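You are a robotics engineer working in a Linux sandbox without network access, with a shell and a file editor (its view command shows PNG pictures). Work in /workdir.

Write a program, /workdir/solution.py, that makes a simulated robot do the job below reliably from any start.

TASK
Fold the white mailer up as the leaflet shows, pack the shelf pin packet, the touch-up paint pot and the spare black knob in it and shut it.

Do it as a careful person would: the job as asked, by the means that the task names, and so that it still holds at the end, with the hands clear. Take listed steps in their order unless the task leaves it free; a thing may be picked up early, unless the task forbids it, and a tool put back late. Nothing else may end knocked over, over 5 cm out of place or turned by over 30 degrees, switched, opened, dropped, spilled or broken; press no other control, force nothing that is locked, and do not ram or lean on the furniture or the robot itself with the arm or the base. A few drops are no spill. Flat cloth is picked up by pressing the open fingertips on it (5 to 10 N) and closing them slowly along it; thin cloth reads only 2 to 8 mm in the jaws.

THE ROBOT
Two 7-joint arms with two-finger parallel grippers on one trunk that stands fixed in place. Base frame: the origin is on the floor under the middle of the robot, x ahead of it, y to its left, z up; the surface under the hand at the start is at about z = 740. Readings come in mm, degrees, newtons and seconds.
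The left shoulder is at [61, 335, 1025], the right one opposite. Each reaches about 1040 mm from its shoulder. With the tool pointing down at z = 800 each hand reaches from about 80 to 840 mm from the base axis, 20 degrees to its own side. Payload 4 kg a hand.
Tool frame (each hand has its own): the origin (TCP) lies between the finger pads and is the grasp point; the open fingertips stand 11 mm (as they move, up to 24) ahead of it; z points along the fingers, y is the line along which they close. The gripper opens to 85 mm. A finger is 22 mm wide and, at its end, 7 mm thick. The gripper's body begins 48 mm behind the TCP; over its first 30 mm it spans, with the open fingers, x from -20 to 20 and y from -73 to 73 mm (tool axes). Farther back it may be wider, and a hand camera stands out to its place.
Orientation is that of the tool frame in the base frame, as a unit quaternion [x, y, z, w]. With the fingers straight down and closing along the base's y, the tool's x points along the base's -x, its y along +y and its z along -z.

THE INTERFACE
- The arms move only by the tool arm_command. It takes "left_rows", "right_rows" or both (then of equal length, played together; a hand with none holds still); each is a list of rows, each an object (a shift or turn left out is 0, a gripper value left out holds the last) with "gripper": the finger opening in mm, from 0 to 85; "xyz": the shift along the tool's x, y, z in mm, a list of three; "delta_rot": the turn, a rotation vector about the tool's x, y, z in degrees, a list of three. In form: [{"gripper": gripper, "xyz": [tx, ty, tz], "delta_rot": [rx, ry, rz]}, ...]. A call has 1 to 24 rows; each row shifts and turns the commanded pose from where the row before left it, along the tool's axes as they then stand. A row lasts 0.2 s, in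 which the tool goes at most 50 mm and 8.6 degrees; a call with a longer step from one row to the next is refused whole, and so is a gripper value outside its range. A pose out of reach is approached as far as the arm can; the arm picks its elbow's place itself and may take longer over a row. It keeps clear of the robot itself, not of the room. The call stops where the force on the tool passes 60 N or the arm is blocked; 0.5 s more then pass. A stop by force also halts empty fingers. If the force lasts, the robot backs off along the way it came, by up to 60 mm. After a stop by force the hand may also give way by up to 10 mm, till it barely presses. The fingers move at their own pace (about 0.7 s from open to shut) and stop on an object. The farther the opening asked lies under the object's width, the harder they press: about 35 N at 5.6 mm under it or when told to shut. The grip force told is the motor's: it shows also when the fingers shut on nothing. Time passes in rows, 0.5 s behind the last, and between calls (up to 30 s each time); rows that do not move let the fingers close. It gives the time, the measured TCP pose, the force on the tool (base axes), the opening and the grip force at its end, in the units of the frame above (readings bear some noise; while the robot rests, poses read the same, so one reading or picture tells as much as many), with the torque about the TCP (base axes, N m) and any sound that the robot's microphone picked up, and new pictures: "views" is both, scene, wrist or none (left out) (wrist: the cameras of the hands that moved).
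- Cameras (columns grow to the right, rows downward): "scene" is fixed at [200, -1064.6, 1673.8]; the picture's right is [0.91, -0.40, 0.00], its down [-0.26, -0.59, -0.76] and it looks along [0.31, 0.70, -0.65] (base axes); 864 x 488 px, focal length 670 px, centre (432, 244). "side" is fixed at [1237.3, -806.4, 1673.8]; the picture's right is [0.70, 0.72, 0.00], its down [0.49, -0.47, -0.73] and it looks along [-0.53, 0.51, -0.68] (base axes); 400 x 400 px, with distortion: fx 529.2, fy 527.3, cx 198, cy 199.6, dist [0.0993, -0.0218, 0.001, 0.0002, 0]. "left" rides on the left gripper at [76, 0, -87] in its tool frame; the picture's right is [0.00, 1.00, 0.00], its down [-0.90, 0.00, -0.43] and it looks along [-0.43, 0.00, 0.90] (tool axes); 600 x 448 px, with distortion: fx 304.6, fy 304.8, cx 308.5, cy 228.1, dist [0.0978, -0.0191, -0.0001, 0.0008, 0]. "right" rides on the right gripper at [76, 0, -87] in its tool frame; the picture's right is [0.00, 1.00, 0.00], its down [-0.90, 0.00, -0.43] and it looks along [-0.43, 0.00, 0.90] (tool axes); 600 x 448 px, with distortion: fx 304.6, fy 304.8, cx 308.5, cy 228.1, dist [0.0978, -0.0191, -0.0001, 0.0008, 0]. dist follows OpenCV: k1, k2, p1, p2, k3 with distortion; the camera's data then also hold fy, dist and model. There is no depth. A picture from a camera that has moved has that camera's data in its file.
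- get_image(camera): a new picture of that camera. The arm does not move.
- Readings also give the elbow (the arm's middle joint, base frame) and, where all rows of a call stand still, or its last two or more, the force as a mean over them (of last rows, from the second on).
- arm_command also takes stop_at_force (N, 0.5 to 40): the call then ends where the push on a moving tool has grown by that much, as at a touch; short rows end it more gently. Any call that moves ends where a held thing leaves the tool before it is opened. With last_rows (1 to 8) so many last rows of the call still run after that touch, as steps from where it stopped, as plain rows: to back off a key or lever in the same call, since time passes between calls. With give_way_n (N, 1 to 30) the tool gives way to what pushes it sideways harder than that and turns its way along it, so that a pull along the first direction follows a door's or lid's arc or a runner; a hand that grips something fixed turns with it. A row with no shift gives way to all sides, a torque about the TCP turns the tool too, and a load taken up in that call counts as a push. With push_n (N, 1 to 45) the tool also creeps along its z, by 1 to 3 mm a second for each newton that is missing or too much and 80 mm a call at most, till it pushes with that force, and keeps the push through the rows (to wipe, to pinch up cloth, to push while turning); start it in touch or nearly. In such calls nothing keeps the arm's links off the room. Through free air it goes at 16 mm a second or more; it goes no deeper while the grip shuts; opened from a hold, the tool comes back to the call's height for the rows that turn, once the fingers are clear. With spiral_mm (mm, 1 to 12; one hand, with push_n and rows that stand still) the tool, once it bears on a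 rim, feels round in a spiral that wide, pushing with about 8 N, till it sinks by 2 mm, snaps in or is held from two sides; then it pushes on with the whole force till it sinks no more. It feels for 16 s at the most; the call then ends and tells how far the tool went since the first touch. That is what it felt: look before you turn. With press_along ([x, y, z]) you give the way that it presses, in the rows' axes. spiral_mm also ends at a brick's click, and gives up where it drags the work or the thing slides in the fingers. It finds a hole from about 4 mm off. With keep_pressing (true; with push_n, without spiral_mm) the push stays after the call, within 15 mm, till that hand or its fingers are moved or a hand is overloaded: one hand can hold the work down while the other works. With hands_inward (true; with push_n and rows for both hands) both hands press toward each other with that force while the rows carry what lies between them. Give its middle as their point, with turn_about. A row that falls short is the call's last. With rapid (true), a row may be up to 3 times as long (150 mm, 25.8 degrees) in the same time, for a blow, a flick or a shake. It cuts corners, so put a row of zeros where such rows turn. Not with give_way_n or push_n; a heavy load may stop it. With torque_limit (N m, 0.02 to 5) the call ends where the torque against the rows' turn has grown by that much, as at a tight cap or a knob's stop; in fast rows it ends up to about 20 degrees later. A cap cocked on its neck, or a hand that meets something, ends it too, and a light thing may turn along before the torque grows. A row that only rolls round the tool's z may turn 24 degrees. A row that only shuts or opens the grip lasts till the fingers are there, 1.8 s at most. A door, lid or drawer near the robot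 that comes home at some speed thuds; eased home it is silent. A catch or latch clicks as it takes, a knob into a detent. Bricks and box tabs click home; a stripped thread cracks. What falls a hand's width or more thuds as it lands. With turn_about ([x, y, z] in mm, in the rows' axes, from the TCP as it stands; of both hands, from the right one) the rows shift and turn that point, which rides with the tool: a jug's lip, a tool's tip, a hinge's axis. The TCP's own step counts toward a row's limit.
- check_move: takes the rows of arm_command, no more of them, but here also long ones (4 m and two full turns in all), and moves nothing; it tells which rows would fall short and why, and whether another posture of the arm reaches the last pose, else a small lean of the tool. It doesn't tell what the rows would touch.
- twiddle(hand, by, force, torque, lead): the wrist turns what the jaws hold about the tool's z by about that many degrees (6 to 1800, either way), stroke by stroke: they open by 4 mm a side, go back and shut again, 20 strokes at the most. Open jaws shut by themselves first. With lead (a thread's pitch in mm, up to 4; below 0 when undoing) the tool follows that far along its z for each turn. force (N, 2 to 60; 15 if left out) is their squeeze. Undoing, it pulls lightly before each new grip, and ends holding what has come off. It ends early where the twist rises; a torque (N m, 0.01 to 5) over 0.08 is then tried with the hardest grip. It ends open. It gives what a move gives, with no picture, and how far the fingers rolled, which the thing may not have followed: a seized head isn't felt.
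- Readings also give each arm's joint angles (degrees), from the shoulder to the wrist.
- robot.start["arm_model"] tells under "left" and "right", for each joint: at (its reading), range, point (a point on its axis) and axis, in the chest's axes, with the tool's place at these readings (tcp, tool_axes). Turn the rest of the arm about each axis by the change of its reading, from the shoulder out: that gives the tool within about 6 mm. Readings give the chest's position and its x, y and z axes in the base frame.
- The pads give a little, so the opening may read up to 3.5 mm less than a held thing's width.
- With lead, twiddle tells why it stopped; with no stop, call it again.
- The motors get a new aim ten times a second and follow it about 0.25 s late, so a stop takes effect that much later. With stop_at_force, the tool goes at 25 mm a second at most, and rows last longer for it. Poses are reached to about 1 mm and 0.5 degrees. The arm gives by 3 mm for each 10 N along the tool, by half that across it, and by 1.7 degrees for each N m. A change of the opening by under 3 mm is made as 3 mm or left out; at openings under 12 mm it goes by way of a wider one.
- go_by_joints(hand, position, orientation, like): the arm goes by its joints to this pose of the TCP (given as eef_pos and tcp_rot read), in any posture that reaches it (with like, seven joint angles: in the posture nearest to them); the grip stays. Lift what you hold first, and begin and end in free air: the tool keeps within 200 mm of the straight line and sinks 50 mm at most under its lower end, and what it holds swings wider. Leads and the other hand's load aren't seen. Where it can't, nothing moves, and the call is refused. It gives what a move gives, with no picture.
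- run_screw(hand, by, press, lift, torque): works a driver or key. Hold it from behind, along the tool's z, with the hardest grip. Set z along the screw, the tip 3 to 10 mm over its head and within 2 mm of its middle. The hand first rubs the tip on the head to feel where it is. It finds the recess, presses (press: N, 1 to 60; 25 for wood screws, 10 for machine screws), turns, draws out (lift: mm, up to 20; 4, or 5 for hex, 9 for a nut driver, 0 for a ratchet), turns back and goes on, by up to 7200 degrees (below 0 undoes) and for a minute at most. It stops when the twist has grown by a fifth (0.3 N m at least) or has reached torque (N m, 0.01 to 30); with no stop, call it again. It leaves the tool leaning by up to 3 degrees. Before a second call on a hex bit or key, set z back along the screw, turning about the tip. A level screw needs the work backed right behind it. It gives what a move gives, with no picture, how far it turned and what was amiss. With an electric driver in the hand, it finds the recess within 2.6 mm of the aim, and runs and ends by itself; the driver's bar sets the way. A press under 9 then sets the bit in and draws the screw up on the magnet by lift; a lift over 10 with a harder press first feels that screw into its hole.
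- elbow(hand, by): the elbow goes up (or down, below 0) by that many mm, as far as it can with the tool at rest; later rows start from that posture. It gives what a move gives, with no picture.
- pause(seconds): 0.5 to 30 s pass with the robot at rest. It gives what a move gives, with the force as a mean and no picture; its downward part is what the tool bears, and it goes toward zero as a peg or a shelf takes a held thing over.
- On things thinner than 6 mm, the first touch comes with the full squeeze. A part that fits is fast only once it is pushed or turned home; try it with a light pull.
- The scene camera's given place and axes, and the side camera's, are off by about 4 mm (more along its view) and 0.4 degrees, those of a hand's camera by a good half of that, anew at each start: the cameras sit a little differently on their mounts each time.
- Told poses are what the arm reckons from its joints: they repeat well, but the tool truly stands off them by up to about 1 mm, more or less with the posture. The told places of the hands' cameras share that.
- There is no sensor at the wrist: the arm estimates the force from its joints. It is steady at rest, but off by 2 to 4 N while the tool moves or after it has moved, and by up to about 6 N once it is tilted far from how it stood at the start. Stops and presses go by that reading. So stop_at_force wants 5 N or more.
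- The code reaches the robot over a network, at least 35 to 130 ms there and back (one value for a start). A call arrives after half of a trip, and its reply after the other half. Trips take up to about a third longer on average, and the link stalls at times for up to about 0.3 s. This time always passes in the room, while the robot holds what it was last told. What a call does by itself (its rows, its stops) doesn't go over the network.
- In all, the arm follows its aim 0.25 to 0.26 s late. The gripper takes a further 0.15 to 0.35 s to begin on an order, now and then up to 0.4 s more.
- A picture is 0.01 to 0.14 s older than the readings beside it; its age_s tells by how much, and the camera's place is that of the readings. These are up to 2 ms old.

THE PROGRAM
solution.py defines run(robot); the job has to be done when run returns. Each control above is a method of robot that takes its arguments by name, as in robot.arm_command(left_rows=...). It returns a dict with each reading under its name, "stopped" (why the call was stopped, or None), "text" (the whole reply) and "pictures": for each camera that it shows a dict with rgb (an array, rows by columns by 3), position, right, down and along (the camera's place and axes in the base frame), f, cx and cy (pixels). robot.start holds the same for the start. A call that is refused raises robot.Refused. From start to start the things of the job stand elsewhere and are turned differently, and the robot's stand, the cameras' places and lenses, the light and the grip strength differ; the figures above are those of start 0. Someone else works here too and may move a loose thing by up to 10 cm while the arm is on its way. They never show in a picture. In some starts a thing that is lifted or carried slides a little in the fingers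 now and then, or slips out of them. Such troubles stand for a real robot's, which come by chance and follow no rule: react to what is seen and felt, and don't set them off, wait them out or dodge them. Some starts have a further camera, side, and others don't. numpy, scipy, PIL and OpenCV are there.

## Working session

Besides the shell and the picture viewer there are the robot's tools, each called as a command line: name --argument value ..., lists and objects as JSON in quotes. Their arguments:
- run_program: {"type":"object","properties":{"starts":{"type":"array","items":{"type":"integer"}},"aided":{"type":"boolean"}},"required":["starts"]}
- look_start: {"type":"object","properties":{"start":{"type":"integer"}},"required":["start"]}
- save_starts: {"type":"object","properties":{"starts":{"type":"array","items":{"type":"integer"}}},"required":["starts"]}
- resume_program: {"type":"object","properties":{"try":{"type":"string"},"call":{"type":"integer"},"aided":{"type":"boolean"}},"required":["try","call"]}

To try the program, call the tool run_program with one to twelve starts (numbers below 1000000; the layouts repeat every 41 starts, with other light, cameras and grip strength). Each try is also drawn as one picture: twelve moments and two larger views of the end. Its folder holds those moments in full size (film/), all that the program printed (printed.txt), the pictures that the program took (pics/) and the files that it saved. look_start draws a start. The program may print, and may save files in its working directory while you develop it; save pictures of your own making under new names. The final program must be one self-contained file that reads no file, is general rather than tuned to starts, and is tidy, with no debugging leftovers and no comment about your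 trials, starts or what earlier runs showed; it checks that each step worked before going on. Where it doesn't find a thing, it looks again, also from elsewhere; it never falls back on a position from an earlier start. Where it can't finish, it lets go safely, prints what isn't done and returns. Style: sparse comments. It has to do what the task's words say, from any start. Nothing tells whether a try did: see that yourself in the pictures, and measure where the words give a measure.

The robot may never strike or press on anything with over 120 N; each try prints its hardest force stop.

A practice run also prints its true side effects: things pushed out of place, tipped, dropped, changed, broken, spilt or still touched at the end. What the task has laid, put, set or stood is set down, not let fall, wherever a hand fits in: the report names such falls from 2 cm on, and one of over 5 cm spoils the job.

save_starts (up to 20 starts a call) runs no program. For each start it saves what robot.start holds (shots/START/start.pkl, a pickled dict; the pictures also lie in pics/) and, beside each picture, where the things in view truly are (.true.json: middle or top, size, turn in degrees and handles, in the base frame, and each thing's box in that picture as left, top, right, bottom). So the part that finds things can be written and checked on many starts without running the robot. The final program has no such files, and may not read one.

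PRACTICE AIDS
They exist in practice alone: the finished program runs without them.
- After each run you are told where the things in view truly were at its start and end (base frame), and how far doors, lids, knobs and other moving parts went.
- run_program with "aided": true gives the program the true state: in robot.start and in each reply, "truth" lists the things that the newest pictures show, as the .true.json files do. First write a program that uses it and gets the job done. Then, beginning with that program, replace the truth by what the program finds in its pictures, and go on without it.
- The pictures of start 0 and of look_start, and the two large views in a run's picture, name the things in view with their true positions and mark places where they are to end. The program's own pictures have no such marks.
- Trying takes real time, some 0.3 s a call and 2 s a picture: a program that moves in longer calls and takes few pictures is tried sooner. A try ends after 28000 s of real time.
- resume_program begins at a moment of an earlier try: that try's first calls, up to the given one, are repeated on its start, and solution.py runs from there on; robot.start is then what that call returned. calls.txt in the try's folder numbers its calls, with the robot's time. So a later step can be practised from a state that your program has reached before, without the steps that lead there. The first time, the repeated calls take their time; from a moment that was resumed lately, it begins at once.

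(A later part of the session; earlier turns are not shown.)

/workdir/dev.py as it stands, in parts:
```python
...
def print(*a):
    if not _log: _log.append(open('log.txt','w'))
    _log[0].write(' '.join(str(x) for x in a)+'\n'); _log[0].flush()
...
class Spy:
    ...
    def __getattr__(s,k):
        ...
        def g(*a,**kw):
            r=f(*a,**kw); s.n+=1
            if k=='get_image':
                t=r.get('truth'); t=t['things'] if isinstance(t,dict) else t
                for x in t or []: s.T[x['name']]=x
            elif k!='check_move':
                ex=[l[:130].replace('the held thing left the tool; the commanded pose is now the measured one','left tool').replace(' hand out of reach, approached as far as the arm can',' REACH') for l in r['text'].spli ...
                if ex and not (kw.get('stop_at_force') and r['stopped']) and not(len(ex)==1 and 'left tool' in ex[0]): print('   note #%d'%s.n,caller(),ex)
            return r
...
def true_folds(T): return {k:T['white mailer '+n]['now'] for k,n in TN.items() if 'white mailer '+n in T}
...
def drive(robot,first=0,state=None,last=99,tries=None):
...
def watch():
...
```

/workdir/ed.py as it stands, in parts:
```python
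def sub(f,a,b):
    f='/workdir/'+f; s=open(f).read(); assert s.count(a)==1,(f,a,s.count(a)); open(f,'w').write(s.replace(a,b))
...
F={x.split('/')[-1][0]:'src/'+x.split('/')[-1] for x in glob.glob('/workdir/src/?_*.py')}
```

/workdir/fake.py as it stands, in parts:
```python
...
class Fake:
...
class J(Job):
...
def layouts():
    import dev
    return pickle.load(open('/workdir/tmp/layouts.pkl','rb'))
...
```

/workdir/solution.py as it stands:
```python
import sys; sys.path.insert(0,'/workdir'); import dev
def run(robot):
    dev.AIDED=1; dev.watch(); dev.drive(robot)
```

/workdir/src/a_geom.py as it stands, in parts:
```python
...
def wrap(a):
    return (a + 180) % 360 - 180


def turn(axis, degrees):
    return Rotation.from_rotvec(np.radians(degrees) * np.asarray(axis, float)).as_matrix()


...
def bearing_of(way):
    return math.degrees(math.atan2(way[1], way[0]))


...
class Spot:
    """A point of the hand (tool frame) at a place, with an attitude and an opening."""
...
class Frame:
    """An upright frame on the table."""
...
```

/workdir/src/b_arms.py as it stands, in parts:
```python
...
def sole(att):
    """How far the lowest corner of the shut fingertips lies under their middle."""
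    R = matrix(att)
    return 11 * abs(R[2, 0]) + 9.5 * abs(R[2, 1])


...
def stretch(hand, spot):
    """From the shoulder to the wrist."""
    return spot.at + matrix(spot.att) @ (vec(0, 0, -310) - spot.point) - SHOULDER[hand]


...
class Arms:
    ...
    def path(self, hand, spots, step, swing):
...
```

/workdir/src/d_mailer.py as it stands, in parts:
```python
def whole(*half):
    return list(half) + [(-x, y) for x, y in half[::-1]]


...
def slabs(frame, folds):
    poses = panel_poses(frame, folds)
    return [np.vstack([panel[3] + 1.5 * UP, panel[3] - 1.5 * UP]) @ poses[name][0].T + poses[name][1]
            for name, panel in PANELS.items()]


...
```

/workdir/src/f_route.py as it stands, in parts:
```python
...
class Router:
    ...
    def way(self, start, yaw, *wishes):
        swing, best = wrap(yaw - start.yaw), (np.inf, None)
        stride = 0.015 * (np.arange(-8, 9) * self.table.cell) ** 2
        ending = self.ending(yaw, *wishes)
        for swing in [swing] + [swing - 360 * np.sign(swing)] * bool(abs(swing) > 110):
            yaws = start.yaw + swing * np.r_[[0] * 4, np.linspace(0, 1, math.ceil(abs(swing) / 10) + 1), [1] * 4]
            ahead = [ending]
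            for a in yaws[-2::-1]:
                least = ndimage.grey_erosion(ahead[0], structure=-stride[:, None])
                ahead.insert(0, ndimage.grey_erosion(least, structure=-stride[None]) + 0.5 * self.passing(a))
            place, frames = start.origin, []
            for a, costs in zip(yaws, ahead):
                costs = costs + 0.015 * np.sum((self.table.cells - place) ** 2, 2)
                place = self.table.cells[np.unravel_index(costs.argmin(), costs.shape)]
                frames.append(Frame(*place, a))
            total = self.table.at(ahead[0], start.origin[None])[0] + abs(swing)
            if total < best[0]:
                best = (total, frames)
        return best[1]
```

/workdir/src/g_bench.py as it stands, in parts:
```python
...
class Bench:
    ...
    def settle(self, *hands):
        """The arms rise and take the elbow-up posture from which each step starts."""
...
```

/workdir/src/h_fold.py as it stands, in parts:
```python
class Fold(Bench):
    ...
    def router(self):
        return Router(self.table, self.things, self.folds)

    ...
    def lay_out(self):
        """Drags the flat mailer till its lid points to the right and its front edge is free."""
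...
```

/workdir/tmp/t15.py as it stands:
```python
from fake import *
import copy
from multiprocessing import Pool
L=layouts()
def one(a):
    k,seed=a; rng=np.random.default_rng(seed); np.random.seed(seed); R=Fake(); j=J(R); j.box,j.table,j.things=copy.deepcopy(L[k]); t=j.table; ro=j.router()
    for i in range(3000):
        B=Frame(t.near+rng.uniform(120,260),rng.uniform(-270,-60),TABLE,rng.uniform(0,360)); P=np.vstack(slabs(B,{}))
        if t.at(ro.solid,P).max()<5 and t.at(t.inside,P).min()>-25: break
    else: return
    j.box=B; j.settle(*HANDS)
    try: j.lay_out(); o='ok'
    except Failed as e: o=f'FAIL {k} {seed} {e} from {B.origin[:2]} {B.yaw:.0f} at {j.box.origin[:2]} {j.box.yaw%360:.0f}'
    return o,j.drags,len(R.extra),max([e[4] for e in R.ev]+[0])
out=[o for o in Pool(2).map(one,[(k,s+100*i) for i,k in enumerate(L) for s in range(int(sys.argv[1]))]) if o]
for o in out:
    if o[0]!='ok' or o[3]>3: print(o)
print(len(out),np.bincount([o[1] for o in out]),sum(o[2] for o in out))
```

```bash
cd /workdir && cat R L LL M ed.py; cat > tmp/t16.py <<'E'
from fake import *
import copy
L=layouts(); print(list(L))
def why(self, router, frames, ends):
    start, table, pivot = self.box, self.table, (ends[0] + ends[1]) / 2
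    for i,frame in enumerate([start] + frames):
        middle = start.out(pivot) + (frame.out(pivot) - start.out(pivot)) / 0.8
        tips = middle + (ends - pivot) @ turn(UP, start.yaw + (frame.yaw - start.yaw) / 0.68).T
        if abs(wrap(bearing_of(tips[0] - tips[1]) - 90)) > 52: return i,'bearing'
        if np.linalg.norm(tips - start.out(ends), axis=1).max() > 150: return i,'far'
        atts = [aim(90 * SIDE[hand], 120 * SIDE[hand], 24) for hand in HANDS]
        spots = {hand: Spot(tip + UP * sole(att), att, grip=SHUT) for hand, tip, att in zip(HANDS, tips, atts)}
        if min(table.at(table.inside, tips)) < 18: return i,'rim'
        if min(table.at(table.cloth, tips)) < 12: return i,'cloth'
        if min(table.at(table.standing, tips)) < 70: return i,'standing'
        if max(table.at(router.solid, tips)) > 0: return i,'solid'
        if not all(280 < np.linalg.norm(stretch(hand, spot)) < REACH for hand, spot in spots.items()): return i,'reach'
    return 99,''
class K(J):
    def drag(self,router,frames):
        print('  drag from',self.box.origin[:2],round(self.box.yaw),'first',[(*f.origin[:2],round(f.yaw)) for f in frames[:7]],'last',frames[-1].origin[:2])
        try: J.drag(self,router,frames); print('    k',self.k)
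        except Failed:
            points = [vec(*p, 3) for p in whole((72, -88), (76, -46), (76, 46), (62, 112), (60, 205), (104, -76), (104, 76), (135, 0))]
            pairs = [np.array([p, q]) for p in points for q in points if 155 < np.linalg.norm(p - q) < 300]
            print(collections.Counter(why(self,router,frames,e) for e in pairs)); raise
for k,seed in (('13',101),('13',103),('22',400),('22',405),('12',906)):
    k=[x for x in L if str(x)==k][0]
    rng=np.random.default_rng(seed); np.random.seed(seed); R=Fake(); j=K(R); j.box,j.table,j.things=copy.deepcopy(L[k]); t=j.table; ro=j.router()
    for i in range(3000):
        B=Frame(t.near+rng.uniform(120,260),rng.uniform(-270,-60),TABLE,rng.uniform(0,360)); P=np.vstack(slabs(B,{}))
        if t.at(ro.solid,P).max()<5 and t.at(t.inside,P).min()>-25: break
    j.box=B; j.settle(*HANDS); print(k,seed,'near',t.near,{n:f.origin[:2] for n,f in j.things.items()})
    try: j.lay_out()
    except Failed as e: print('   ',e)
E
OMP_NUM_THREADS=1 ./R tmp/t16.py
```

```text
#!/bin/sh
cd /workdir; PYTHONPATH=/workdir:$PYTHONPATH exec python "$@"
#!/bin/bash
cat $(ls -d /workdir/runs/* | tail -${1:-1} | head -1)/log.txt
#!/bin/bash
n=$(ls /workdir/runs | tail -1 | cut -c1-3); n=${1:-$n}
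for d in /workdir/runs/${n}_*; do echo "== $(basename $d)"; cat $d/log.txt; done
#!/usr/bin/env python
import sys,glob,os
from PIL import Image,ImageDraw
a=sys.argv[1:]; cols=3; sc=0.6; crop=None
while a and a[0].startswith('-') and a[0][1].isalpha():
    if a[0]=='-c': cols=int(a[1])
    if a[0]=='-s': sc=float(a[1])
    if a[0]=='-b': crop=tuple(map(int,a[1].split(',')))
    a=a[2:]
fs=[]
for p in a: fs+=sorted(glob.glob(p))
ims=[Image.open(f).convert('RGB') for f in fs]
if crop: ims=[i.crop(crop) for i in ims]
ims=[i.resize((int(i.width*sc),int(i.height*sc)),Image.LANCZOS) for i in ims]
w=max(i.width for i in ims);h=max(i.height for i in ims)
M=Image.new('RGB',(w*min(cols,len(ims)),h*((len(ims)+cols-1)//cols)))
for k,(i,f) in enumerate(zip(ims,fs)):
    ImageDraw.Draw(i).text((2,2),f.replace('runs/','').replace('pics/','')[:-4],fill=(255,0,0)); M.paste(i,(k%cols*w,k//cols*h))
M.save('/workdir/tmp/m.png'); print(len(ims),M.size)
def sub(f,a,b):
    f='/workdir/'+f; s=open(f).read(); assert s.count(a)==1,(f,a,s.count(a)); open(f,'w').write(s.replace(a,b))
def cut(f,a,b,new):
    f='/workdir/'+f; s=open(f).read(); i=s.index(a); j=s.index(b,i) if b else len(s); open(f,'w').write(s[:i]+new+s[j:])
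import glob
F={x.split('/')[-1][0]:'src/'+x.split('/')[-1] for x in glob.glob('/workdir/src/?_*.py')}
['0', '13', '15', '21', '22', '28', '3', '8', '7', '12']
13 101 near 328.0 {'shelf pin packet': array([442.5, -65.5]), 'paint pot': array([676.,  30.]), 'black knob': array([498.,  14.])}
  drag from [ 519.3 -156.2] 33 first [(np.float64(480.0), np.float64(-340.0), 33), (np.float64(480.0), np.float64(-344.0), 33), (np.float64(480.0), np.float64(-344.0), 33), (np.float64(480.0), np.float64(-344.0), 33), (np.float64(484.0), np.float64(-348.0), 33), (np.float64(492.0), np.float64(-344.0), 43), (np.float64(500.0), np.float64(-328.0), 53)] last [ 524. -260.]
Counter({(0, 'bearing'): 95, (1, 'far'): 32, (0, 'reach'): 7})
    there is no room to drag the mailer
13 103 near 328.0 {'shelf pin packet': array([442.5, -65.5]), 'paint pot': array([676.,  30.]), 'black knob': array([498.,  14.])}
  drag from [ 523.7 -192.3] 34 first [(np.float64(484.0), np.float64(-340.0), 34), (np.float64(484.0), np.float64(-344.0), 34), (np.float64(484.0), np.float64(-344.0), 34), (np.float64(484.0), np.float64(-344.0), 34), (np.float64(488.0), np.float64(-348.0), 34), (np.float64(496.0), np.float64(-344.0), 43), (np.float64(500.0), np.float64(-328.0), 53)] last [ 524. -260.]
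Counter({(0, 'bearing'): 95, (1, 'far'): 37, (0, 'reach'): 2})
    there is no room to drag the mailer
22 400 near 332.0 {'shelf pin packet': array([567.,  63.]), 'paint pot': array([443.5,  76. ]), 'black knob': array([685.5, -21. ])}
  drag from [ 535.  -108.9] 330 first [(np.float64(472.0), np.float64(-248.0), 330), (np.float64(472.0), np.float64(-252.0), 330), (np.float64(472.0), np.float64(-252.0), 330), (np.float64(472.0), np.float64(-252.0), 330), (np.float64(472.0), np.float64(-252.0), 330), (np.float64(472.0), np.float64(-252.0), 320), (np.float64(472.0), np.float64(-248.0), 310)] last [ 500. -136.]
Counter({(0, 'bearing'): 94, (1, 'far'): 31, (0, 'solid'): 9})
    there is no room to drag the mailer
22 405 near 332.0 {'shelf pin packet': array([567.,  63.]), 'paint pot': array([443.5,  76. ]), 'black knob': array([685.5, -21. ])}
  drag from [ 512.8 -105.3] 320 first [(np.float64(460.0), np.float64(-232.0), 320), (np.float64(460.0), np.float64(-236.0), 320), (np.float64(460.0), np.float64(-236.0), 320), (np.float64(460.0), np.float64(-236.0), 320), (np.float64(460.0), np.float64(-236.0), 320), (np.float64(456.0), np.float64(-236.0), 311), (np.float64(456.0), np.float64(-232.0), 302)] last [ 500. -136.]
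Counter({(0, 'bearing'): 92, (1, 'far'): 34, (0, 'solid'): 8})
    there is no room to drag the mailer
12 906 near 332.0 {'shelf pin packet': array([476.5, 165. ]), 'paint pot': array([381., 192.]), 'black knob': array([713. , 191.5])}
  drag from [ 583.8 -253.7] 164 first [(np.float64(572.0), np.float64(-124.0), 164), (np.float64(568.0), np.float64(-96.0), 164), (np.float64(564.0), np.float64(-84.0), 164), (np.float64(560.0), np.float64(-80.0), 164), (np.float64(560.0), np.float64(-76.0), 164), (np.float64(560.0), np.float64(-72.0), 172), (np.float64(556.0), np.float64(-64.0), 180)] last [556. -40.]
Counter({(0, 'bearing'): 99, (0, 'cloth'): 22, (1, 'far'): 13})
    there is no room to drag the mailer
```

run_program --starts '[3,7]' --aided true

```text
start 3: the program ran to its end; ended at 1041 s after 435 calls; force stops 0; side effects: none; picture: runs/080_start3/film.png
truly, at the start (base frame, mm): white mailer middle [547.0, -239.0, 742.0], turned -148.0 degrees; shelf pin packet middle [611.0, 51.0, 750.0], turned 30.0 degrees; white mailer inside top [549.0, -243.0, 743.0], turned -148.0 degrees; touch-up paint pot middle [421.0, 49.0, 755.0], turned -105.0 degrees; spare black knob middle [428.0, -17.0, 752.0], turned -32.0 degrees; white mailer right back ear middle [498.0, -369.0, 742.0], turned to -0.0 degrees (shut 90.0, open 0.0); white mailer right lid wing middle [553.0, -437.0, 743.0], turned to 0.2 degrees (shut 90.0, open 0.0); white mailer right wall top middle [418.0, -318.0, 742.0], turned to 0.0 degrees (shut 90.0, open 0.0); white mailer right outer wall middle [446.0, -301.0, 742.0], turned to -0.0 degrees (shut 90.0, open 0.0); white mailer right inner wall middle [391.0, -335.0, 742.0], turned to 0.0 degrees (shut 90.0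, open 0.0); white mailer back wall middle [592.0, -313.0, 742.0], turned to 0.4 degrees (shut 90.0, open 0.0); white mailer lid middle [636.0, -385.0, 743.0], turned to 0.4 degrees (shut 90.0, open 0.0); white mailer right front ear middle [409.0, -225.0, 742.0], turned to -0.0 degrees (shut 90.0, open 0.0); white mailer tuck flap middle [678.0, -453.0, 744.0], turned to 0.0 degrees (shut 90.0, open 0.0); white mailer front wall middle [502.0, -166.0, 742.0], turned to 0.0 degrees (shut 90.0, open 0.0); white mailer left lid wing middle [721.0, -334.0, 743.0], turned to -0.0 degrees (shut 90.0, open 0.0)
truly, at the end (base frame, mm): white mailer middle [474.0, -76.0, 741.0], turned 180.0 degrees; shelf pin packet middle [473.0, -104.0, 753.0], turned 0.0 degrees; white mailer inside top [474.0, -80.0, 743.0], turned 180.0 degrees; touch-up paint pot middle [499.0, -57.0, 758.0], turned -105.0 degrees; spare black knob middle [444.0, -58.0, 755.0], turned -32.0 degrees; green cloth middle [525.0, -649.0, 741.0], its own corners [[365.0, -839.0, 741.0], [670.0, -838.0, 741.0], [674.0, -472.0, 741.0], [372.0, -475.0, 741.0]], 100% lying open
truly, parts that move: white mailer right back ear turns from 90 (shut) to 0 (open) degrees: -0 at the start, -43.9 to 162 on the way, 89.5 at the end; white mailer right lid wing turns from 90 (shut) to 0 (open) degrees: 0.2 at the start, -15.2 to 168.9 on the way, 100 at the end; white mailer right wall top turns from 90 (shut) to 0 (open) degrees: 0 at the start, -1 to 99 on the way, 89.8 at the end; white mailer right outer wall turns from 90 (shut) to 0 (open) degrees: -0 at the start, -0.3 to 90.6 on the way, 89.5 at the end; white mailer right inner wall turns from 90 (shut) to 0 (open) degrees: 0 at the start, -0.1 to 109.6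 on the way, 89.5 at the end; white mailer back wall turns from 90 (shut) to 0 (open) degrees: 0.4 at the start, -0.1 to 151.9 on the way, 90.9 at the end; white mailer lid turns from 90 (shut) to 0 (open) degrees: 0.4 at the start, -4.5 to 91.5 on the way, 91.5 at the end; white mailer right front ear turns from 90 (shut) to 0 (open) degrees: -0 at the start, -42.7 to 158.1 on the way, 89.5 at the end

start 7: the program ran to its end; ended at 1067 s after 461 calls; force stops 0; side effects: none; picture: runs/080_start7/film.png
truly, at the start (base frame, mm): white mailer middle [517.0, -157.0, 741.0], turned -66.0 degrees; shelf pin packet middle [599.0, 99.0, 750.0], turned -136.0 degrees; white mailer inside top [521.0, -156.0, 743.0], turned -66.0 degrees; touch-up paint pot middle [482.0, 98.0, 755.0], turned -117.0 degrees; spare black knob middle [714.0, 56.0, 752.0], turned -31.0 degrees; white mailer right wall top middle [578.0, -295.0, 741.0], turned to 0.0 degrees (shut 90.0, open 0.0); white mailer right inner wall middle [591.0, -325.0, 741.0], turned to 0.0 degrees (shut 90.0, open 0.0); white mailer right outer wall middle [565.0, -265.0, 741.0], turned to -0.0 degrees (shut 90.0, open 0.0); white mailer right front ear middle [484.0, -292.0, 741.0], turned to -0.0 degrees (shut 90.0, open 0.0); white mailer right back ear middle [639.0, -224.0, 741.0], turned to 0.0 degrees (shut 90.0, open 0.0); white mailer front wall middle [439.0, -192.0, 741.0], turned to 0.0 degrees (shut 90.0, open 0.0); white mailer left inner wall middle [444.0, 10.0, 741.0], turned to 0.0 degrees (shut 90.0, open 0.0); white mailer left back ear middle [551.0, -23.0, 741.0], turned to 0.0 degrees (shut 90.0, open 0.0); white mailer left wall top middle [457.0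, -19.0, 741.0], turned to 0.0 degrees (shut 90.0, open 0.0); white mailer back wall middle [596.0, -123.0, 741.0], turned to -0.0 degrees (shut 90.0, open 0.0); white mailer left lid wing middle [635.0, 2.0, 741.0], turned to 0.0 degrees (shut 90.0, open 0.0)
truly, at the end (base frame, mm): white mailer middle [508.0, -48.0, 741.0], turned 180.0 degrees; shelf pin packet middle [503.0, -75.0, 753.0], turned 89.0 degrees; white mailer inside top [508.0, -52.0, 743.0], turned 180.0 degrees; touch-up paint pot middle [533.0, -28.0, 758.0], turned -119.0 degrees; spare black knob middle [480.0, -28.0, 755.0], turned -63.0 degrees; green cloth middle [576.0, -649.0, 741.0], its own corners [[415.0, -839.0, 741.0], [720.0, -837.0, 741.0], [727.0, -472.0, 741.0], [421.0, -474.0, 741.0]], 100% lying open
truly, parts that move: white mailer right wall top turns from 90 (shut) to 0 (open) degrees: 0 at the start, -0.5 to 99.1 on the way, 80.9 at the end; white mailer right inner wall turns from 90 (shut) to 0 (open) degrees: 0 at the start, 0 to 109.3 on the way, 98.3 at the end; white mailer right outer wall turns from 90 (shut) to 0 (open) degrees: -0 at the start, -0.6 to 90.6 on the way, 89.6 at the end; white mailer right front ear turns from 90 (shut) to 0 (open) degrees: -0 at the start, -41.7 to 162 on the way, 89.5 at the end; white mailer right back ear turns from 90 (shut) to 0 (open) degrees: 0 at the start, -28.5 to 158.9 on the way, 89.5 at the end; white mailer front wall turns from 90 (shut) to 0 (open) degrees: 0 at the start, 0 to 150.1 on the way, 89.5 at the end; white mailer left inner wall turns from 90 (shut) to 0 (open) degrees: 0 at the start, 0 to 109 on the way, 86.4 at the end; white mailer left back ear turns from 90 (shut) to 0 (open) degrees: 0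 at the start, -13.5 to 151.6 on the way, 89.5 at the end
```

```bash
cd /workdir && ./LL
```

```text
== 080_start3
#16 survey near 332 547,-240,-148 q0.97 | err [ 0.  -1.4 -0.4] 
    {'shelf pin packet': array([610.,  50.]), 'paint pot': array([421.,  46.]), 'black knob': array([426., -16.])}
#27 lay_out 519,-166,179 q1.00 | err [-0.2 -0.7  0.5] 
#31 lay_out 519,-165,180 q1.00 | err [-0.1 -0.5  0.5] 
#40 lay_out 529,-160,-179 q1.00 | err [-0.4  0.3 -0.4] 
#65 stands 530,-149,-179 q0.95 front=88 | err [ 0.1 -1.9 -0.3] fw=89 Rfe=-22
#78 back_wall 520,-137,-180 q1.00 | err [ 0.  -0.   0.2] Lfe=-22
#119 stands 525,-123,-177 q0.98 back=91 | err [ 0.2 -1.4 -0.5] bw=91 Lbe=-23 Rbe=-23
#134 side 525,-210,90 q0.99 e--=-22 e-+=-23 | err [ 0.8 -0.6 -0.1] bw=85
#154 side 525,-209,90 q1.00 e--=92 e-+=92 | err [ 1.2 -1.2 -0. ] bw=80 Lbe=92 Lfe=94
   note #180 side/lock_wall ['heard: click, click']
#192 is_locked 522,-206,90 q0.82 o-=85 | err [-2.   0.9 -0.2] bw=88 Liw=86 Low=90 Lwt=94
#205 side 493,-296,90 q0.94 e+-=-22 e++=-24 | err [ 0.5 -0.4  0.1] Lfe=90
#223 side 492,-297,90 q0.93 e+-=92 e++=92 | err [ 0.4 -0.8 -0.1] Rbe=96 Rfe=93
   note #249 side/lock_wall ['heard: click, click']
#262 is_locked 492,-298,90 q0.99 o+=90 | err [-1.1 -0.9  0. ] Rbe=90 Rfe=90 Riw=89 Row=90 Rwt=90
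#284 stands 492,-298,90 q1.00 w+=92 | err [-0.8 -0.8 -0.5] Rlidwing=100
#306 stands 488,-298,89 q0.99 w-=92 | err [-0.1 -0.4  0.3] Llidwing=91
#324 look_inside 476,-192,180 q0.99 | err [-0.2 -2.4 -0.1] 
    changed 0
#349 look_inside 476,-193,180 q1.00 | err [-0.3 -2.5 -0.2] 
    changed 2879
#374 look_inside 476,-193,180 q1.00 | err [ 0.  -2.6 -0.2] 
    changed 1726
#398 look_inside 476,-193,180 q1.00 | err [ 0.6 -2.7 -0. ] 
    changed 1174
#433 stands 474,-77,180 q0.97 lid=90 | err [ 0.1 -1.1 -0.2] bw=91 lid=92
DONE 435
== 080_start7
#16 survey near 380 517,-158,-66 q0.98 | err [-0.4 -1.1 -0.3] 
    {'shelf pin packet': array([598.,  98.]), 'paint pot': array([482.,  96.]), 'black knob': array([715.,  57.])}
#27 lay_out 520,-153,-118 q0.93 | err [-0.4 -1.2 -0.3] 
#37 lay_out 504,-138,-156 q0.93 | err [ 0.3 -1.8  0.3] 
#48 lay_out 541,-128,180 q0.90 | err [-0.3 -2.5 -0.1] 
#73 stands 542,-116,-180 q0.93 front=88 | err [-0.1 -0.8  0.3] fw=89 Rfe=-21
#113 stands 545,-110,-179 q1.00 back=92 | err [ 0.2 -0.7 -0.3] bw=90 Lbe=-14 Lfe=-21 lid=11 Rbe=-14
#128 side 519,-168,90 q0.80 e--=-23 e-+=-16 | err [-0.7 -4.  -0.1] bw=84
#148 side 519,-167,90 q0.79 e--=92 e-+=92 | err [-0.6 -3.2 -0.2] Lbe=88 Lfe=93
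   note #173 side/lock_wall ['heard: click, click']
#184 is_locked 518,-167,89 q0.90 o-=90 | err [-1.1 -2.4 -0.1] bw=88 Liw=86 Low=90 Lwt=94 lid=5
#197 side 491,-266,89 q0.96 e+-=-20 e++=-12 | err [-1.9 -0.1 -0.6] Lfe=90
#215 side 492,-266,89 q0.98 e+-=92 e++=92 | err [-2.1 -0.2 -0.5] Rbe=94 Rfe=96
   note #238 side/lock_wall ['heard: click, click']
#251 is_locked 491,-268,91 q0.91 o+=85 | err [-0.7 -3.2 -0.4] Rbe=90 Rfe=90 Riw=99 Rlidwing=-3 Row=90 Rwt=80
#273 stands 493,-266,90 q0.99 w+=82 | err [-1.3 -0.4 -0.9] Rlidwing=93
#295 stands 493,-267,90 q0.96 w-=92 | err [-1.5 -1.  -0.3] Llidwing=92
#313 look_inside 506,-162,180 q0.92 | err [-2.1 -2.2 -0.3] 
    changed 0
#340 look_inside 506,-163,179 q0.97 | err [-1.6 -1.8 -0.7] 
    changed 2960
#365 look_inside 506,-163,179 q0.92 | err [-1.8 -2.2 -1.1] 
    changed 1812
#390 look_inside 506,-163,179 q0.92 | err [-1.8 -1.8 -0.5] 
    changed 1262
#425 stands 508,-61,179 q0.79 lid=52 | err [-0.2  1.  -0.6] bw=91 lid=52 tuck=46
#432 stands 508,-61,180 q0.96 lid=53 | err [-0.1  0.9 -0.3] 
#459 stands 507,-49,180 q0.96 lid=92 | err [-0.5 -0.7 -0.2] lid=92
DONE 461
```

View /workdir/runs/080_start7/film.png

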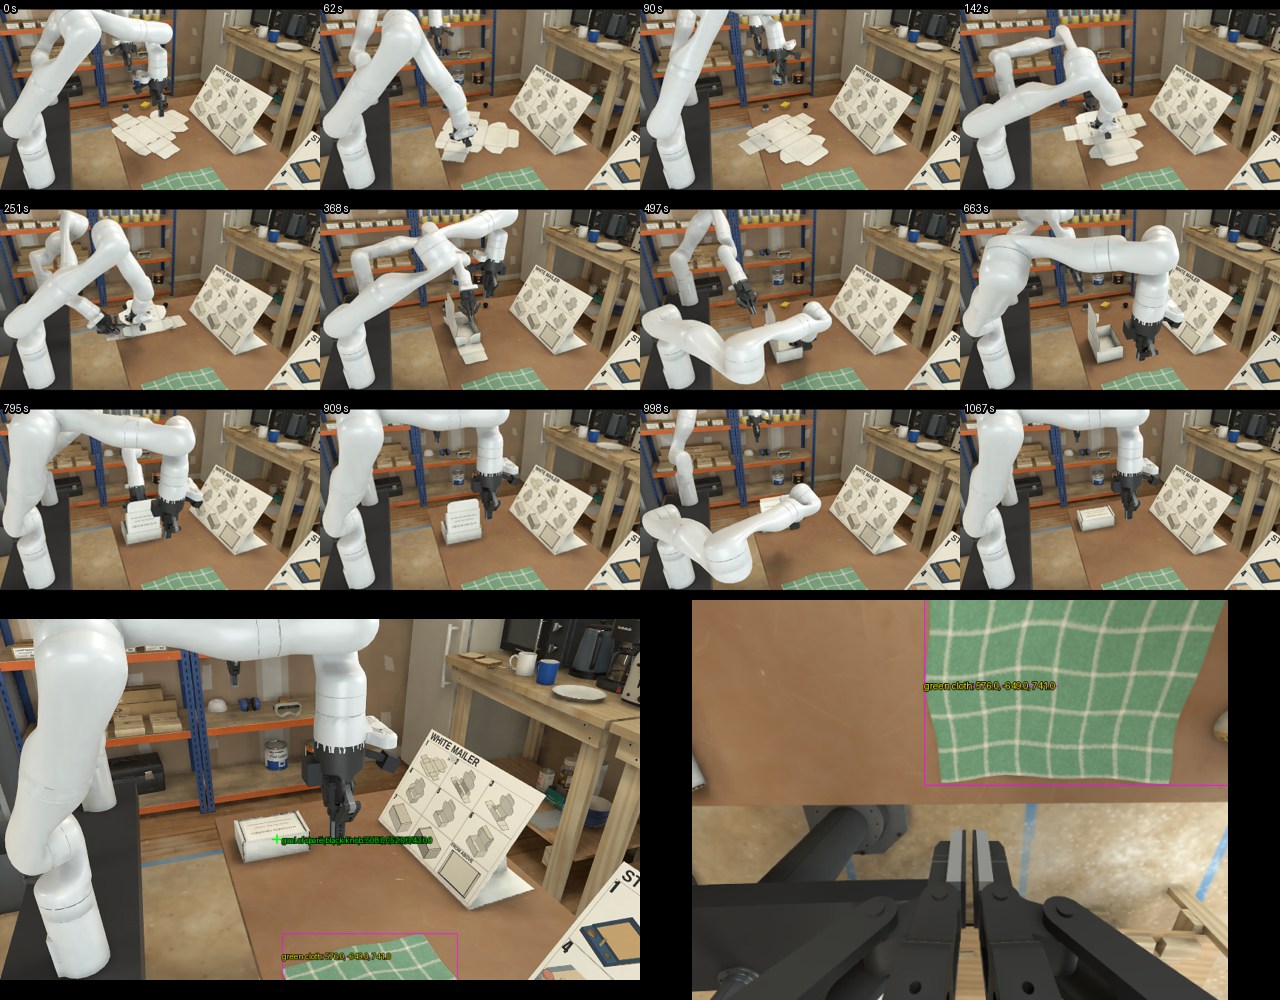

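```bash
cd /workdir && ./R - <<'E'
from ed import *
sub(F['f'],"""                place = self.table.cells[np.unravel_index(costs.argmin(), costs.shape)]
                frames.append(Frame(*place, a))
""","""                last, place = place, self.table.cells[np.unravel_index(costs.argmin(), costs.shape)]
                steps = 1 + int(np.linalg.norm(place - last) / 30)
                frames += [Frame(*between, a) for between in np.linspace(last, place, steps + 1)[1:]]
""")
E
OMP_NUM_THREADS=1 ./R tmp/t15.py 20
cat > B <<'E'
#!/bin/sh
# build the final solution
cd /workdir; cat src/[a-z]_*.py > solution.py; python -m pyflakes solution.py 2>/dev/null; wc -l solution.py
E
cat > D <<'E'
#!/bin/sh
cd /workdir; printf '%s\n' "import sys; sys.path.insert(0,'/workdir'); import dev" "def run(robot):" "    ${1:-dev.AIDED=1; dev.watch(); dev.drive(robot)}" > solution.py
E
chmod +x B D; sed -n 395,430p runs/080_start7/calls.txt | cut -c1-150; ls runs/080_start7/pics | tail -30
```

```text
200 [ 0 72 53 47 19  4  3  1  0  1] 0
395 931.7 s arm_command
396 933.0 s arm_command
397 937.0 s arm_command
398 944.5 s pause
399 946.2 s arm_command
400 947.4 s arm_command
401 949.1 s arm_command
402 951.3 s arm_command
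403 956.7 s arm_command
404 957.8 s arm_command
405 961.7 s arm_command
406 963.3 s arm_command
407 964.9 s arm_command
408 965.7 s arm_command
409 967.2 s arm_command
410 968.4 s arm_command
411 971.1 s arm_command
412 974.7 s pause
413 975.8 s arm_command
414 977.1 s arm_command
415 979.8 s arm_command
416 981.4 s arm_command
417 986.4 s go_by_joints
418 989.7 s go_by_joints
419 993.2 s arm_command
420 994.3 s pause
421 994.3 s get_image
422 996.8 s arm_command
423 997.8 s pause
424 997.9 s get_image
425 998.0 s get_image
426 1000.5 s arm_command
427 1001.5 s pause
428 1001.6 s get_image
429 1003.8 s arm_command
430 1004.8 s pause
405_left.json
405_left.png
406_scene.json
406_scene.png
409_left.json
409_left.png
413_left.json
413_left.png
431_left.json
431_left.png
432_scene.json
432_scene.png
464_right.json
464_right.png
467_right.json
467_right.png
468_scene.json
468_scene.png
471_right.json
471_right.png
474_right.json
474_right.png
475_scene.json
475_scene.png
498_right.json
498_right.png
502_right.json
502_right.png
503_scene.json
503_scene.png
```

```bash
cd /workdir && ./D "dev.AIDED=1; dev.stepwise('tuck_in'); dev.drive(robot, 10, '080_start7/state_390', tries=1)"; cat solution.py
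```

```text
import sys; sys.path.insert(0,'/workdir'); import dev
def run(robot):
    dev.AIDED=1; dev.stepwise('tuck_in'); dev.drive(robot, 10, '080_start7/state_390', tries=1)
```

resume_program --try "080_start7" --call 390 --aided true

```text
start 7: the program ran to its end; ended at 1009 s after 78 calls; force stops 0; side effects: none; picture: runs/081_start7/film.png
truly, at the start (base frame, mm): white mailer middle [517.0, -157.0, 741.0], turned -66.0 degrees; shelf pin packet middle [599.0, 99.0, 750.0], turned -136.0 degrees; white mailer inside top [521.0, -156.0, 743.0], turned -66.0 degrees; touch-up paint pot middle [482.0, 98.0, 755.0], turned -117.0 degrees; spare black knob middle [714.0, 56.0, 752.0], turned -31.0 degrees; white mailer right wall top middle [578.0, -295.0, 741.0], turned to 0.0 degrees (shut 90.0, open 0.0); white mailer right inner wall middle [591.0, -325.0, 741.0], turned to 0.0 degrees (shut 90.0, open 0.0); white mailer right outer wall middle [565.0, -265.0, 741.0], turned to -0.0 degrees (shut 90.0, open 0.0); white mailer right front ear middle [484.0, -292.0, 741.0], turned to -0.0 degrees (shut 90.0, open 0.0); white mailer right back ear middle [639.0, -224.0, 741.0], turned to 0.0 degrees (shut 90.0, open 0.0); white mailer front wall middle [439.0, -192.0, 741.0], turned to 0.0 degrees (shut 90.0, open 0.0); white mailer left inner wall middle [444.0, 10.0, 741.0], turned to 0.0 degrees (shut 90.0, open 0.0); white mailer left back ear middle [551.0, -23.0, 741.0], turned to 0.0 degrees (shut 90.0, open 0.0); white mailer left wall top middle [457.0, -19.0, 741.0], turned to 0.0 degrees (shut 90.0, open 0.0); white mailer back wall middle [596.0, -123.0, 741.0], turned to -0.0 degrees (shut 90.0, open 0.0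); white mailer left lid wing middle [635.0, 2.0, 741.0], turned to 0.0 degrees (shut 90.0, open 0.0)
truly, at the end (base frame, mm): white mailer middle [506.0, -58.0, 741.0], turned 180.0 degrees; shelf pin packet middle [500.0, -85.0, 753.0], turned 89.0 degrees; white mailer inside top [506.0, -62.0, 743.0], turned 180.0 degrees; touch-up paint pot middle [530.0, -38.0, 758.0], turned -118.0 degrees; spare black knob middle [478.0, -39.0, 755.0], turned -63.0 degrees; green cloth middle [576.0, -649.0, 741.0], its own corners [[415.0, -839.0, 741.0], [720.0, -837.0, 741.0], [727.0, -472.0, 741.0], [421.0, -474.0, 741.0]], 100% lying open
truly, parts that move: white mailer right wall top turns from 90 (shut) to 0 (open) degrees: 0 at the start, -0.5 to 99.1 on the way, 80.7 at the end; white mailer right inner wall turns from 90 (shut) to 0 (open) degrees: 0 at the start, 0 to 109.3 on the way, 98.5 at the end; white mailer right outer wall turns from 90 (shut) to 0 (open) degrees: -0 at the start, -0.6 to 90.6 on the way, 89.6 at the end; white mailer right front ear turns from 90 (shut) to 0 (open) degrees: -0 at the start, -41.7 to 162 on the way, 89.5 at the end; white mailer right back ear turns from 90 (shut) to 0 (open) degrees: 0 at the start, -28.5 to 158.9 on the way, 89.5 at the end; white mailer front wall turns from 90 (shut) to 0 (open) degrees: 0 at the start, 0 to 150.1 on the way, 89.4 at the end; white mailer left inner wall turns from 90 (shut) to 0 (open) degrees: 0 at the start, 0 to 109 on the way, 86.3 at the end; white mailer left back ear turns from 90 (shut) to 0 (open) degrees: 0 at the start, -13.5 to 151.6 on the way, 89.5 at the end
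```

```bash
cd /workdir && ./L; ls runs/081_start7/pics | head -80 | tr '\n' ' '
```

```text
  S#405 47 pt [ -0.3  42.7 197.8] F [0. 0. 0.] box [ 0.2 -0.8  1. ] 0  lid=3 tuck=44
  S#408 47 pt [ -0.3  28.1 189.9] F [ 1. -1.  0.] box [ 0.2 -0.8  1. ] 0  lid=7 tuck=44
  S#411 47 pt [ -0.3   4.5 176. ] F [1. 2. 2.] box [ 0.2 -0.8  1. ] 0  lid=17 tuck=51
  S#414 47 pt [ -0.5 -21.2 154.7] F [-0.  1.  4.] box [ 0.2 -0.8  1. ] 0  lid=29 tuck=63
  S#417 47 pt [ -0.3 -39.  127.5] F [ 1. -2.  5.] box [-0.8  1.2  1. ] 0  lid=44 tuck=73
  S#420 48 pt [ -0.8 -43.  103.2] F [ 1. -4.  6.] box [-0.8  2.2  1. ] 0  lid=54 tuck=93
  S#423 48 pt [ -0.9 -40.6  92.9] F [ 3. -5.  6.] box [-0.8  3.2  1. ] 0  lid=60 tuck=109
  S#426 48 pt [ -1.  -42.9  83.4] F [ 0. -4.  5.] box [-0.8  3.2  1. ] 0  lid=65 tuck=110
  S#429 48 pt [ -0.9 -45.2  75.2] F [ 0. -4.  4.] box [-0.8  3.2  1. ] 0  lid=69 tuck=109
  S#432 48 pt [ -1.  -47.   68.7] F [ 0. -4.  5.] box [-0.8  3.2  1. ] 0  lid=73 tuck=105
  S#436 49 pt [  0.2 -56.   65.2] F [2. 2. 5.] box [ 0.2 -2.8  1. ] 0  lid=77 tuck=100
  S#439 50 pt [  0.3 -30.3 100.3] F [-1.  1. -0.] box [ 0.2 -2.8  1. ] 0  lid=77 tuck=100
  S#442 50 pt [ -0.3 -29.8 140.8] F [-0.  1.  1.] box [ 0.2 -2.8  1. ] 0  lid=77 tuck=100
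  S#445 51 pt [ -0.1 -40.1 109.7] F [1. 1. 1.] box [ 0.2 -2.8  1. ] 0  lid=77 tuck=100
  S#448 52 pt [  0.  -40.   58.2] F [0. 1. 5.] box [ 0.2 -2.8  1. ] 0  lid=92 tuck=88
  S#452 54 pt [  0.  -40.2  96.8] F [0. 1. 0.] box [ 0.2 -2.8  1. ] 0  lid=92 tuck=88
  S#455 54 pt [  0.1 -39.7 196.2] F [0. 1. 1.] box [ 0.2 -2.8  1. ] 0  lid=92 tuck=88
#466 stands 505,-58,-180 q0.97 lid=92 | err [-0.8 -0.1  0.1] bw=91 fw=89 Lbe=90 Lfe=90 Liw=86 Llidwing=91 Low=90 Lwt=93 lid=92 Rbe=90 Riw=98 Rlidwing=93 Row=90 Rwt=81 tuck=88
DONE 468
441_scene.json 441_scene.png 455_scene.json 455_scene.png 456_side.json 456_side.png 458_scene.json 458_scene.png 459_side.json 459_side.png 461_scene.json 461_scene.png 462_side.json 462_side.png 464_scene.json 464_scene.png 465_side.json 465_side.png 467_scene.json 467_scene.png 468_side.json 468_side.png 470_scene.json 470_scene.png 471_side.json 471_side.png 473_scene.json 473_scene.png 474_side.json 474_side.png 476_scene.json 476_scene.png 477_side.json 477_side.png 479_scene.json 479_scene.png 480_side.json 480_side.png 482_scene.json 482_scene.png 483_side.json 483_side.png 486_scene.json 486_scene.png 487_side.json 487_side.png 489_scene.json 489_scene.png 490_side.json 490_side.png 492_scene.json 492_scene.png 493_side.json 493_side.png 495_scene.json 495_scene.png 496_side.json 496_side.png 498_scene.json 498_scene.png 499_side.json 499_side.png 502_scene.json 502_scene.png 503_side.json 503_side.png 505_scene.json 505_scene.png 506_side.json 506_side.png 513_right.json 513_right.png 516_right.json 516_right.png 517_scene.json 517_scene.png 
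```

```bash
cd /workdir && ./R - <<'E'
from ed import *
sub('dev.py',"and not(len(ex)==1 and 'left tool' in ex[0])","and (VERBOSE or not(len(ex)==1 and 'left tool' in ex[0]))")
E
./D "dev.AIDED=1; dev.VERBOSE=1; dev.trace('lid','tuck'); dev.drive(robot, 10, '080_start7/state_390', tries=1)"; ./M -c 4 -s 0.5 'runs/080_start7/film/*'; ls runs/080_start7/ | head -50 | tr '\n' ' '; sed -n 390,416p runs/080_start7/calls.txt
```

```text
12 (1280, 600)
calls.txt film film.png log.txt pics printed.txt read_027.pkl read_037.pkl read_048.pkl read_073.pkl read_113.pkl read_128.pkl read_148.pkl read_184.pkl read_197.pkl read_215.pkl read_251.pkl read_273.pkl read_295.pkl read_313.pkl read_340.pkl read_365.pkl read_390.pkl read_425.pkl read_432.pkl read_459.pkl solution.py state_016.pkl state_027.pkl state_037.pkl state_048.pkl state_073.pkl state_113.pkl state_128.pkl state_148.pkl state_184.pkl state_197.pkl state_215.pkl state_251.pkl state_273.pkl state_295.pkl state_313.pkl state_340.pkl state_365.pkl state_390.pkl state_425.pkl state_432.pkl state_459.pkl 390 914.8 s get_image
391 919.4 s arm_command
392 921.1 s arm_command
393 925.1 s arm_command
394 928.6 s arm_command
395 931.7 s arm_command
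396 933.0 s arm_command
397 937.0 s arm_command
398 944.5 s pause
399 946.2 s arm_command
400 947.4 s arm_command
401 949.1 s arm_command
402 951.3 s arm_command
403 956.7 s arm_command
404 957.8 s arm_command
405 961.7 s arm_command
406 963.3 s arm_command
407 964.9 s arm_command
408 965.7 s arm_command
409 967.2 s arm_command
410 968.4 s arm_command
411 971.1 s arm_command
412 974.7 s pause
413 975.8 s arm_command
414 977.1 s arm_command
415 979.8 s arm_command
416 981.4 s arm_command
```

resume_program --try "080_start7" --call 390 --aided true

```text
start 7: the program ran to its end; ended at 1004 s after 67 calls; force stops 0; side effects: none; picture: runs/082_start7/film.png
truly, at the start (base frame, mm): white mailer middle [517.0, -157.0, 741.0], turned -66.0 degrees; shelf pin packet middle [599.0, 99.0, 750.0], turned -136.0 degrees; white mailer inside top [521.0, -156.0, 743.0], turned -66.0 degrees; touch-up paint pot middle [482.0, 98.0, 755.0], turned -117.0 degrees; spare black knob middle [714.0, 56.0, 752.0], turned -31.0 degrees; white mailer right wall top middle [578.0, -295.0, 741.0], turned to 0.0 degrees (shut 90.0, open 0.0); white mailer right inner wall middle [591.0, -325.0, 741.0], turned to 0.0 degrees (shut 90.0, open 0.0); white mailer right outer wall middle [565.0, -265.0, 741.0], turned to -0.0 degrees (shut 90.0, open 0.0); white mailer right front ear middle [484.0, -292.0, 741.0], turned to -0.0 degrees (shut 90.0, open 0.0); white mailer right back ear middle [639.0, -224.0, 741.0], turned to 0.0 degrees (shut 90.0, open 0.0); white mailer front wall middle [439.0, -192.0, 741.0], turned to 0.0 degrees (shut 90.0, open 0.0); white mailer left inner wall middle [444.0, 10.0, 741.0], turned to 0.0 degrees (shut 90.0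, open 0.0); white mailer left back ear middle [551.0, -23.0, 741.0], turned to 0.0 degrees (shut 90.0, open 0.0); white mailer left wall top middle [457.0, -19.0, 741.0], turned to 0.0 degrees (shut 90.0, open 0.0); white mailer back wall middle [596.0, -123.0, 741.0], turned to -0.0 degrees (shut 90.0, open 0.0); white mailer left lid wing middle [635.0, 2.0, 741.0], turned to 0.0 degrees (shut 90.0, open 0.0)
truly, at the end (base frame, mm): white mailer middle [507.0, -58.0, 741.0], turned -180.0 degrees; shelf pin packet middle [502.0, -85.0, 753.0], turned 90.0 degrees; white mailer inside top [507.0, -62.0, 743.0], turned -180.0 degrees; touch-up paint pot middle [531.0, -39.0, 758.0], turned -117.0 degrees; spare black knob middle [479.0, -40.0, 755.0], turned -62.0 degrees; green cloth middle [576.0, -649.0, 741.0], its own corners [[415.0, -839.0, 741.0], [720.0, -837.0, 741.0], [727.0, -472.0, 741.0], [421.0, -474.0, 741.0]], 100% lying open
truly, parts that move: white mailer right wall top turns from 90 (shut) to 0 (open) degrees: 0 at the start, 0 to 80.6 on the way, 80.6 at the end; white mailer right inner wall turns from 90 (shut) to 0 (open) degrees: 0 at the start, 0 to 98.6 on the way, 98.6 at the end; white mailer right outer wall turns from 90 (shut) to 0 (open) degrees: -0 at the start, -0 to 89.6 on the way, 89.6 at the end; white mailer right front ear turns from 90 (shut) to 0 (open) degrees: -0 at the start, -0 to -0 on the way, -0 at the end; white mailer right back ear turns from 90 (shut) to 0 (open) degrees: 0 at the start, 0 to 0 on the way, 0 at the end; white mailer front wall turns from 90 (shut) to 0 (open) degrees: 0 at the start, 0 to 90.1 on the way, 89.4 at the end; white mailer left inner wall turns from 90 (shut) to 0 (open)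 degrees: 0 at the start, 0 to 86.1 on the way, 86.1 at the end; white mailer left back ear turns from 90 (shut) to 0 (open) degrees: 0 at the start, 0 to 0 on the way, 0 at the end
```

```bash
cd /workdir && ./L
```

```text
   T#391 settle 57 t915 fw=90 Liw=86 Llidwing=91 Low=90 Lwt=93 lid=3 Riw=99 Rlidwing=93 Row=90 Rwt=81 l1N r2N
   T#404 pinch 163 t932 bw=90 l2N r2N
   T#406 crease_tuck 27 t936 tuck=79 l4N r1N
   T#409 crease_tuck 30 t946 lid=0 tuck=44 l2N r2N
   T#411 crease_tuck 31 t947 lid=3 l2N r2N
   T#419 tuck_in 47 t958 lid=44 tuck=74 l6N r1N
   T#421 tuck_in 48 t962 lid=73 tuck=105 l7N r3N
   note #422 shut/tuck_in ['stopped in row 5 (left hand): left tool']
   T#424 tuck_in 49 t964 lid=77 tuck=100 l5N r3N
   T#432 tuck_in 52 t971 lid=92 tuck=88 l5N r3N
#454 stands 506,-58,-180 q0.96 lid=92 | err [-0.5 -0.3  0.2] 
DONE 457
```

```bash
cd /workdir && cat > solution.py <<'E'
import sys; sys.path.insert(0,'/workdir'); import dev
def run(robot):
    for i in range(2):
        r=robot.get_image(camera='scene'); dev.print(robot.start['time'],dev.true_folds({t['name']:t for t in r['truth']}) if isinstance(r['truth'],list) else r['truth'].keys())
        r=robot.get_image(camera='side'); break
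    dev.print(robot.start['text'])
E
ls runs/080_start7/film
```

```text
00_0s.png
01_62s.png
02_90s.png
03_142s.png
04_251s.png
05_368s.png
06_497s.png
07_663s.png
08_795s.png
09_909s.png
10_998s.png
11_1067s.png
```

resume_program --try "080_start7" --call 405 --aided true

```text
start 7: the program ran to its end; ended at 962 s after 2 calls; force stops 0; side effects: spares box back is still touched; spares box lid is still touched; spares box flap is still touched; picture: runs/083_start7/film.png
truly, at the start (base frame, mm): white mailer middle [517.0, -157.0, 741.0], turned -66.0 degrees; shelf pin packet middle [599.0, 99.0, 750.0], turned -136.0 degrees; white mailer inside top [521.0, -156.0, 743.0], turned -66.0 degrees; touch-up paint pot middle [482.0, 98.0, 755.0], turned -117.0 degrees; spare black knob middle [714.0, 56.0, 752.0], turned -31.0 degrees; white mailer right wall top middle [578.0, -295.0, 741.0], turned to 0.0 degrees (shut 90.0, open 0.0); white mailer right inner wall middle [591.0, -325.0, 741.0], turned to 0.0 degrees (shut 90.0, open 0.0); white mailer right outer wall middle [565.0, -265.0, 741.0], turned to -0.0 degrees (shut 90.0, open 0.0); white mailer right front ear middle [484.0, -292.0, 741.0], turned to -0.0 degrees (shut 90.0, open 0.0); white mailer right back ear middle [639.0, -224.0, 741.0], turned to 0.0 degrees (shut 90.0, open 0.0); white mailer front wall middle [439.0, -192.0, 741.0], turned to 0.0 degrees (shut 90.0, open 0.0); white mailer left inner wall middle [444.0, 10.0, 741.0], turned to 0.0 degrees (shut 90.0, open 0.0); white mailer left back ear middle [551.0, -23.0, 741.0], turned to 0.0 degrees (shut 90.0, open 0.0); white mailer left wall top middle [457.0, -19.0, 741.0], turned to 0.0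 degrees (shut 90.0, open 0.0); white mailer back wall middle [596.0, -123.0, 741.0], turned to -0.0 degrees (shut 90.0, open 0.0); white mailer left lid wing middle [635.0, 2.0, 741.0], turned to 0.0 degrees (shut 90.0, open 0.0)
truly, at the end (base frame, mm): white mailer middle [509.0, -64.0, 741.0], turned 180.0 degrees; shelf pin packet middle [503.0, -91.0, 753.0], turned 89.0 degrees; white mailer inside top [509.0, -68.0, 743.0], turned 180.0 degrees; touch-up paint pot middle [532.0, -45.0, 758.0], turned -118.0 degrees; spare black knob middle [482.0, -45.0, 755.0], turned -63.0 degrees; white mailer back wall middle [508.0, -120.0, 771.0], turned to 90.6 degrees (shut 90.0, open 0.0); white mailer tuck flap middle [509.0, -17.0, 826.0], turned to 103.7 degrees (shut 90.0, open 0.0); white mailer lid middle [509.0, -71.0, 826.0], turned to 61.7 degrees (shut 90.0, open 0.0); white mailer front wall middle [509.0, -8.0, 771.0], turned to 90.4 degrees (shut 90.0, open 0.0); white mailer right lid wing middle [433.0, -60.0, 807.0], turned to 92.6 degrees (shut 90.0, open 0.0); white mailer left lid wing middle [585.0, -61.0, 807.0], turned to 91.3 degrees (shut 90.0, open 0.0); white mailer right wall top middle [424.0, -63.0, 801.0], turned to 80.7 degrees (shut 90.0, open 0.0); white mailer left back ear middle [594.0, -96.0, 769.0], turned to 89.5 degrees (shut 90.0, open 0.0); white mailer right back ear middle [423.0, -95.0, 769.0], turned to 89.5 degrees (shut 90.0, open 0.0); white mailer left wall top middle [594.0, -64.0, 800.0], turned to 93.1 degrees (shut 90.0, open 0.0); white mailer right inner wall middle [427.0, -63.0, 773.0], turned to 98.6 degrees (shut 90.0, open 0.0)
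truly, parts that move: white mailer right wall top turns from 90 (shut) to 0 (open) degrees: 0 at the start, 0 to 80.7 on the way, 80.7 at the end; white mailer right inner wall turns from 90 (shut) to 0 (open) degrees: 0 at the start, 0 to 98.6 on the way, 98.6 at the end; white mailer right outer wall turns from 90 (shut) to 0 (open) degrees: -0 at the start, -0 to 89.6 on the way, 89.6 at the end; white mailer right front ear turns from 90 (shut) to 0 (open) degrees: -0 at the start, -0 to -0 on the way, -0 at the end; white mailer right back ear turns from 90 (shut) to 0 (open) degrees: 0 at the start, 0 to 89.5 on the way, 89.5 at the end; white mailer front wall turns from 90 (shut) to 0 (open) degrees: 0 at the start, 0 to 90.4 on the way, 90.4 at the end; white mailer left inner wall turns from 90 (shut) to 0 (open) degrees: 0 at the start, 0 to 86.2 on the way, 86.2 at the end; white mailer left back ear turns from 90 (shut) to 0 (open) degrees: 0 at the start, 0 to 89.5 on the way, 89.5 at the end
```

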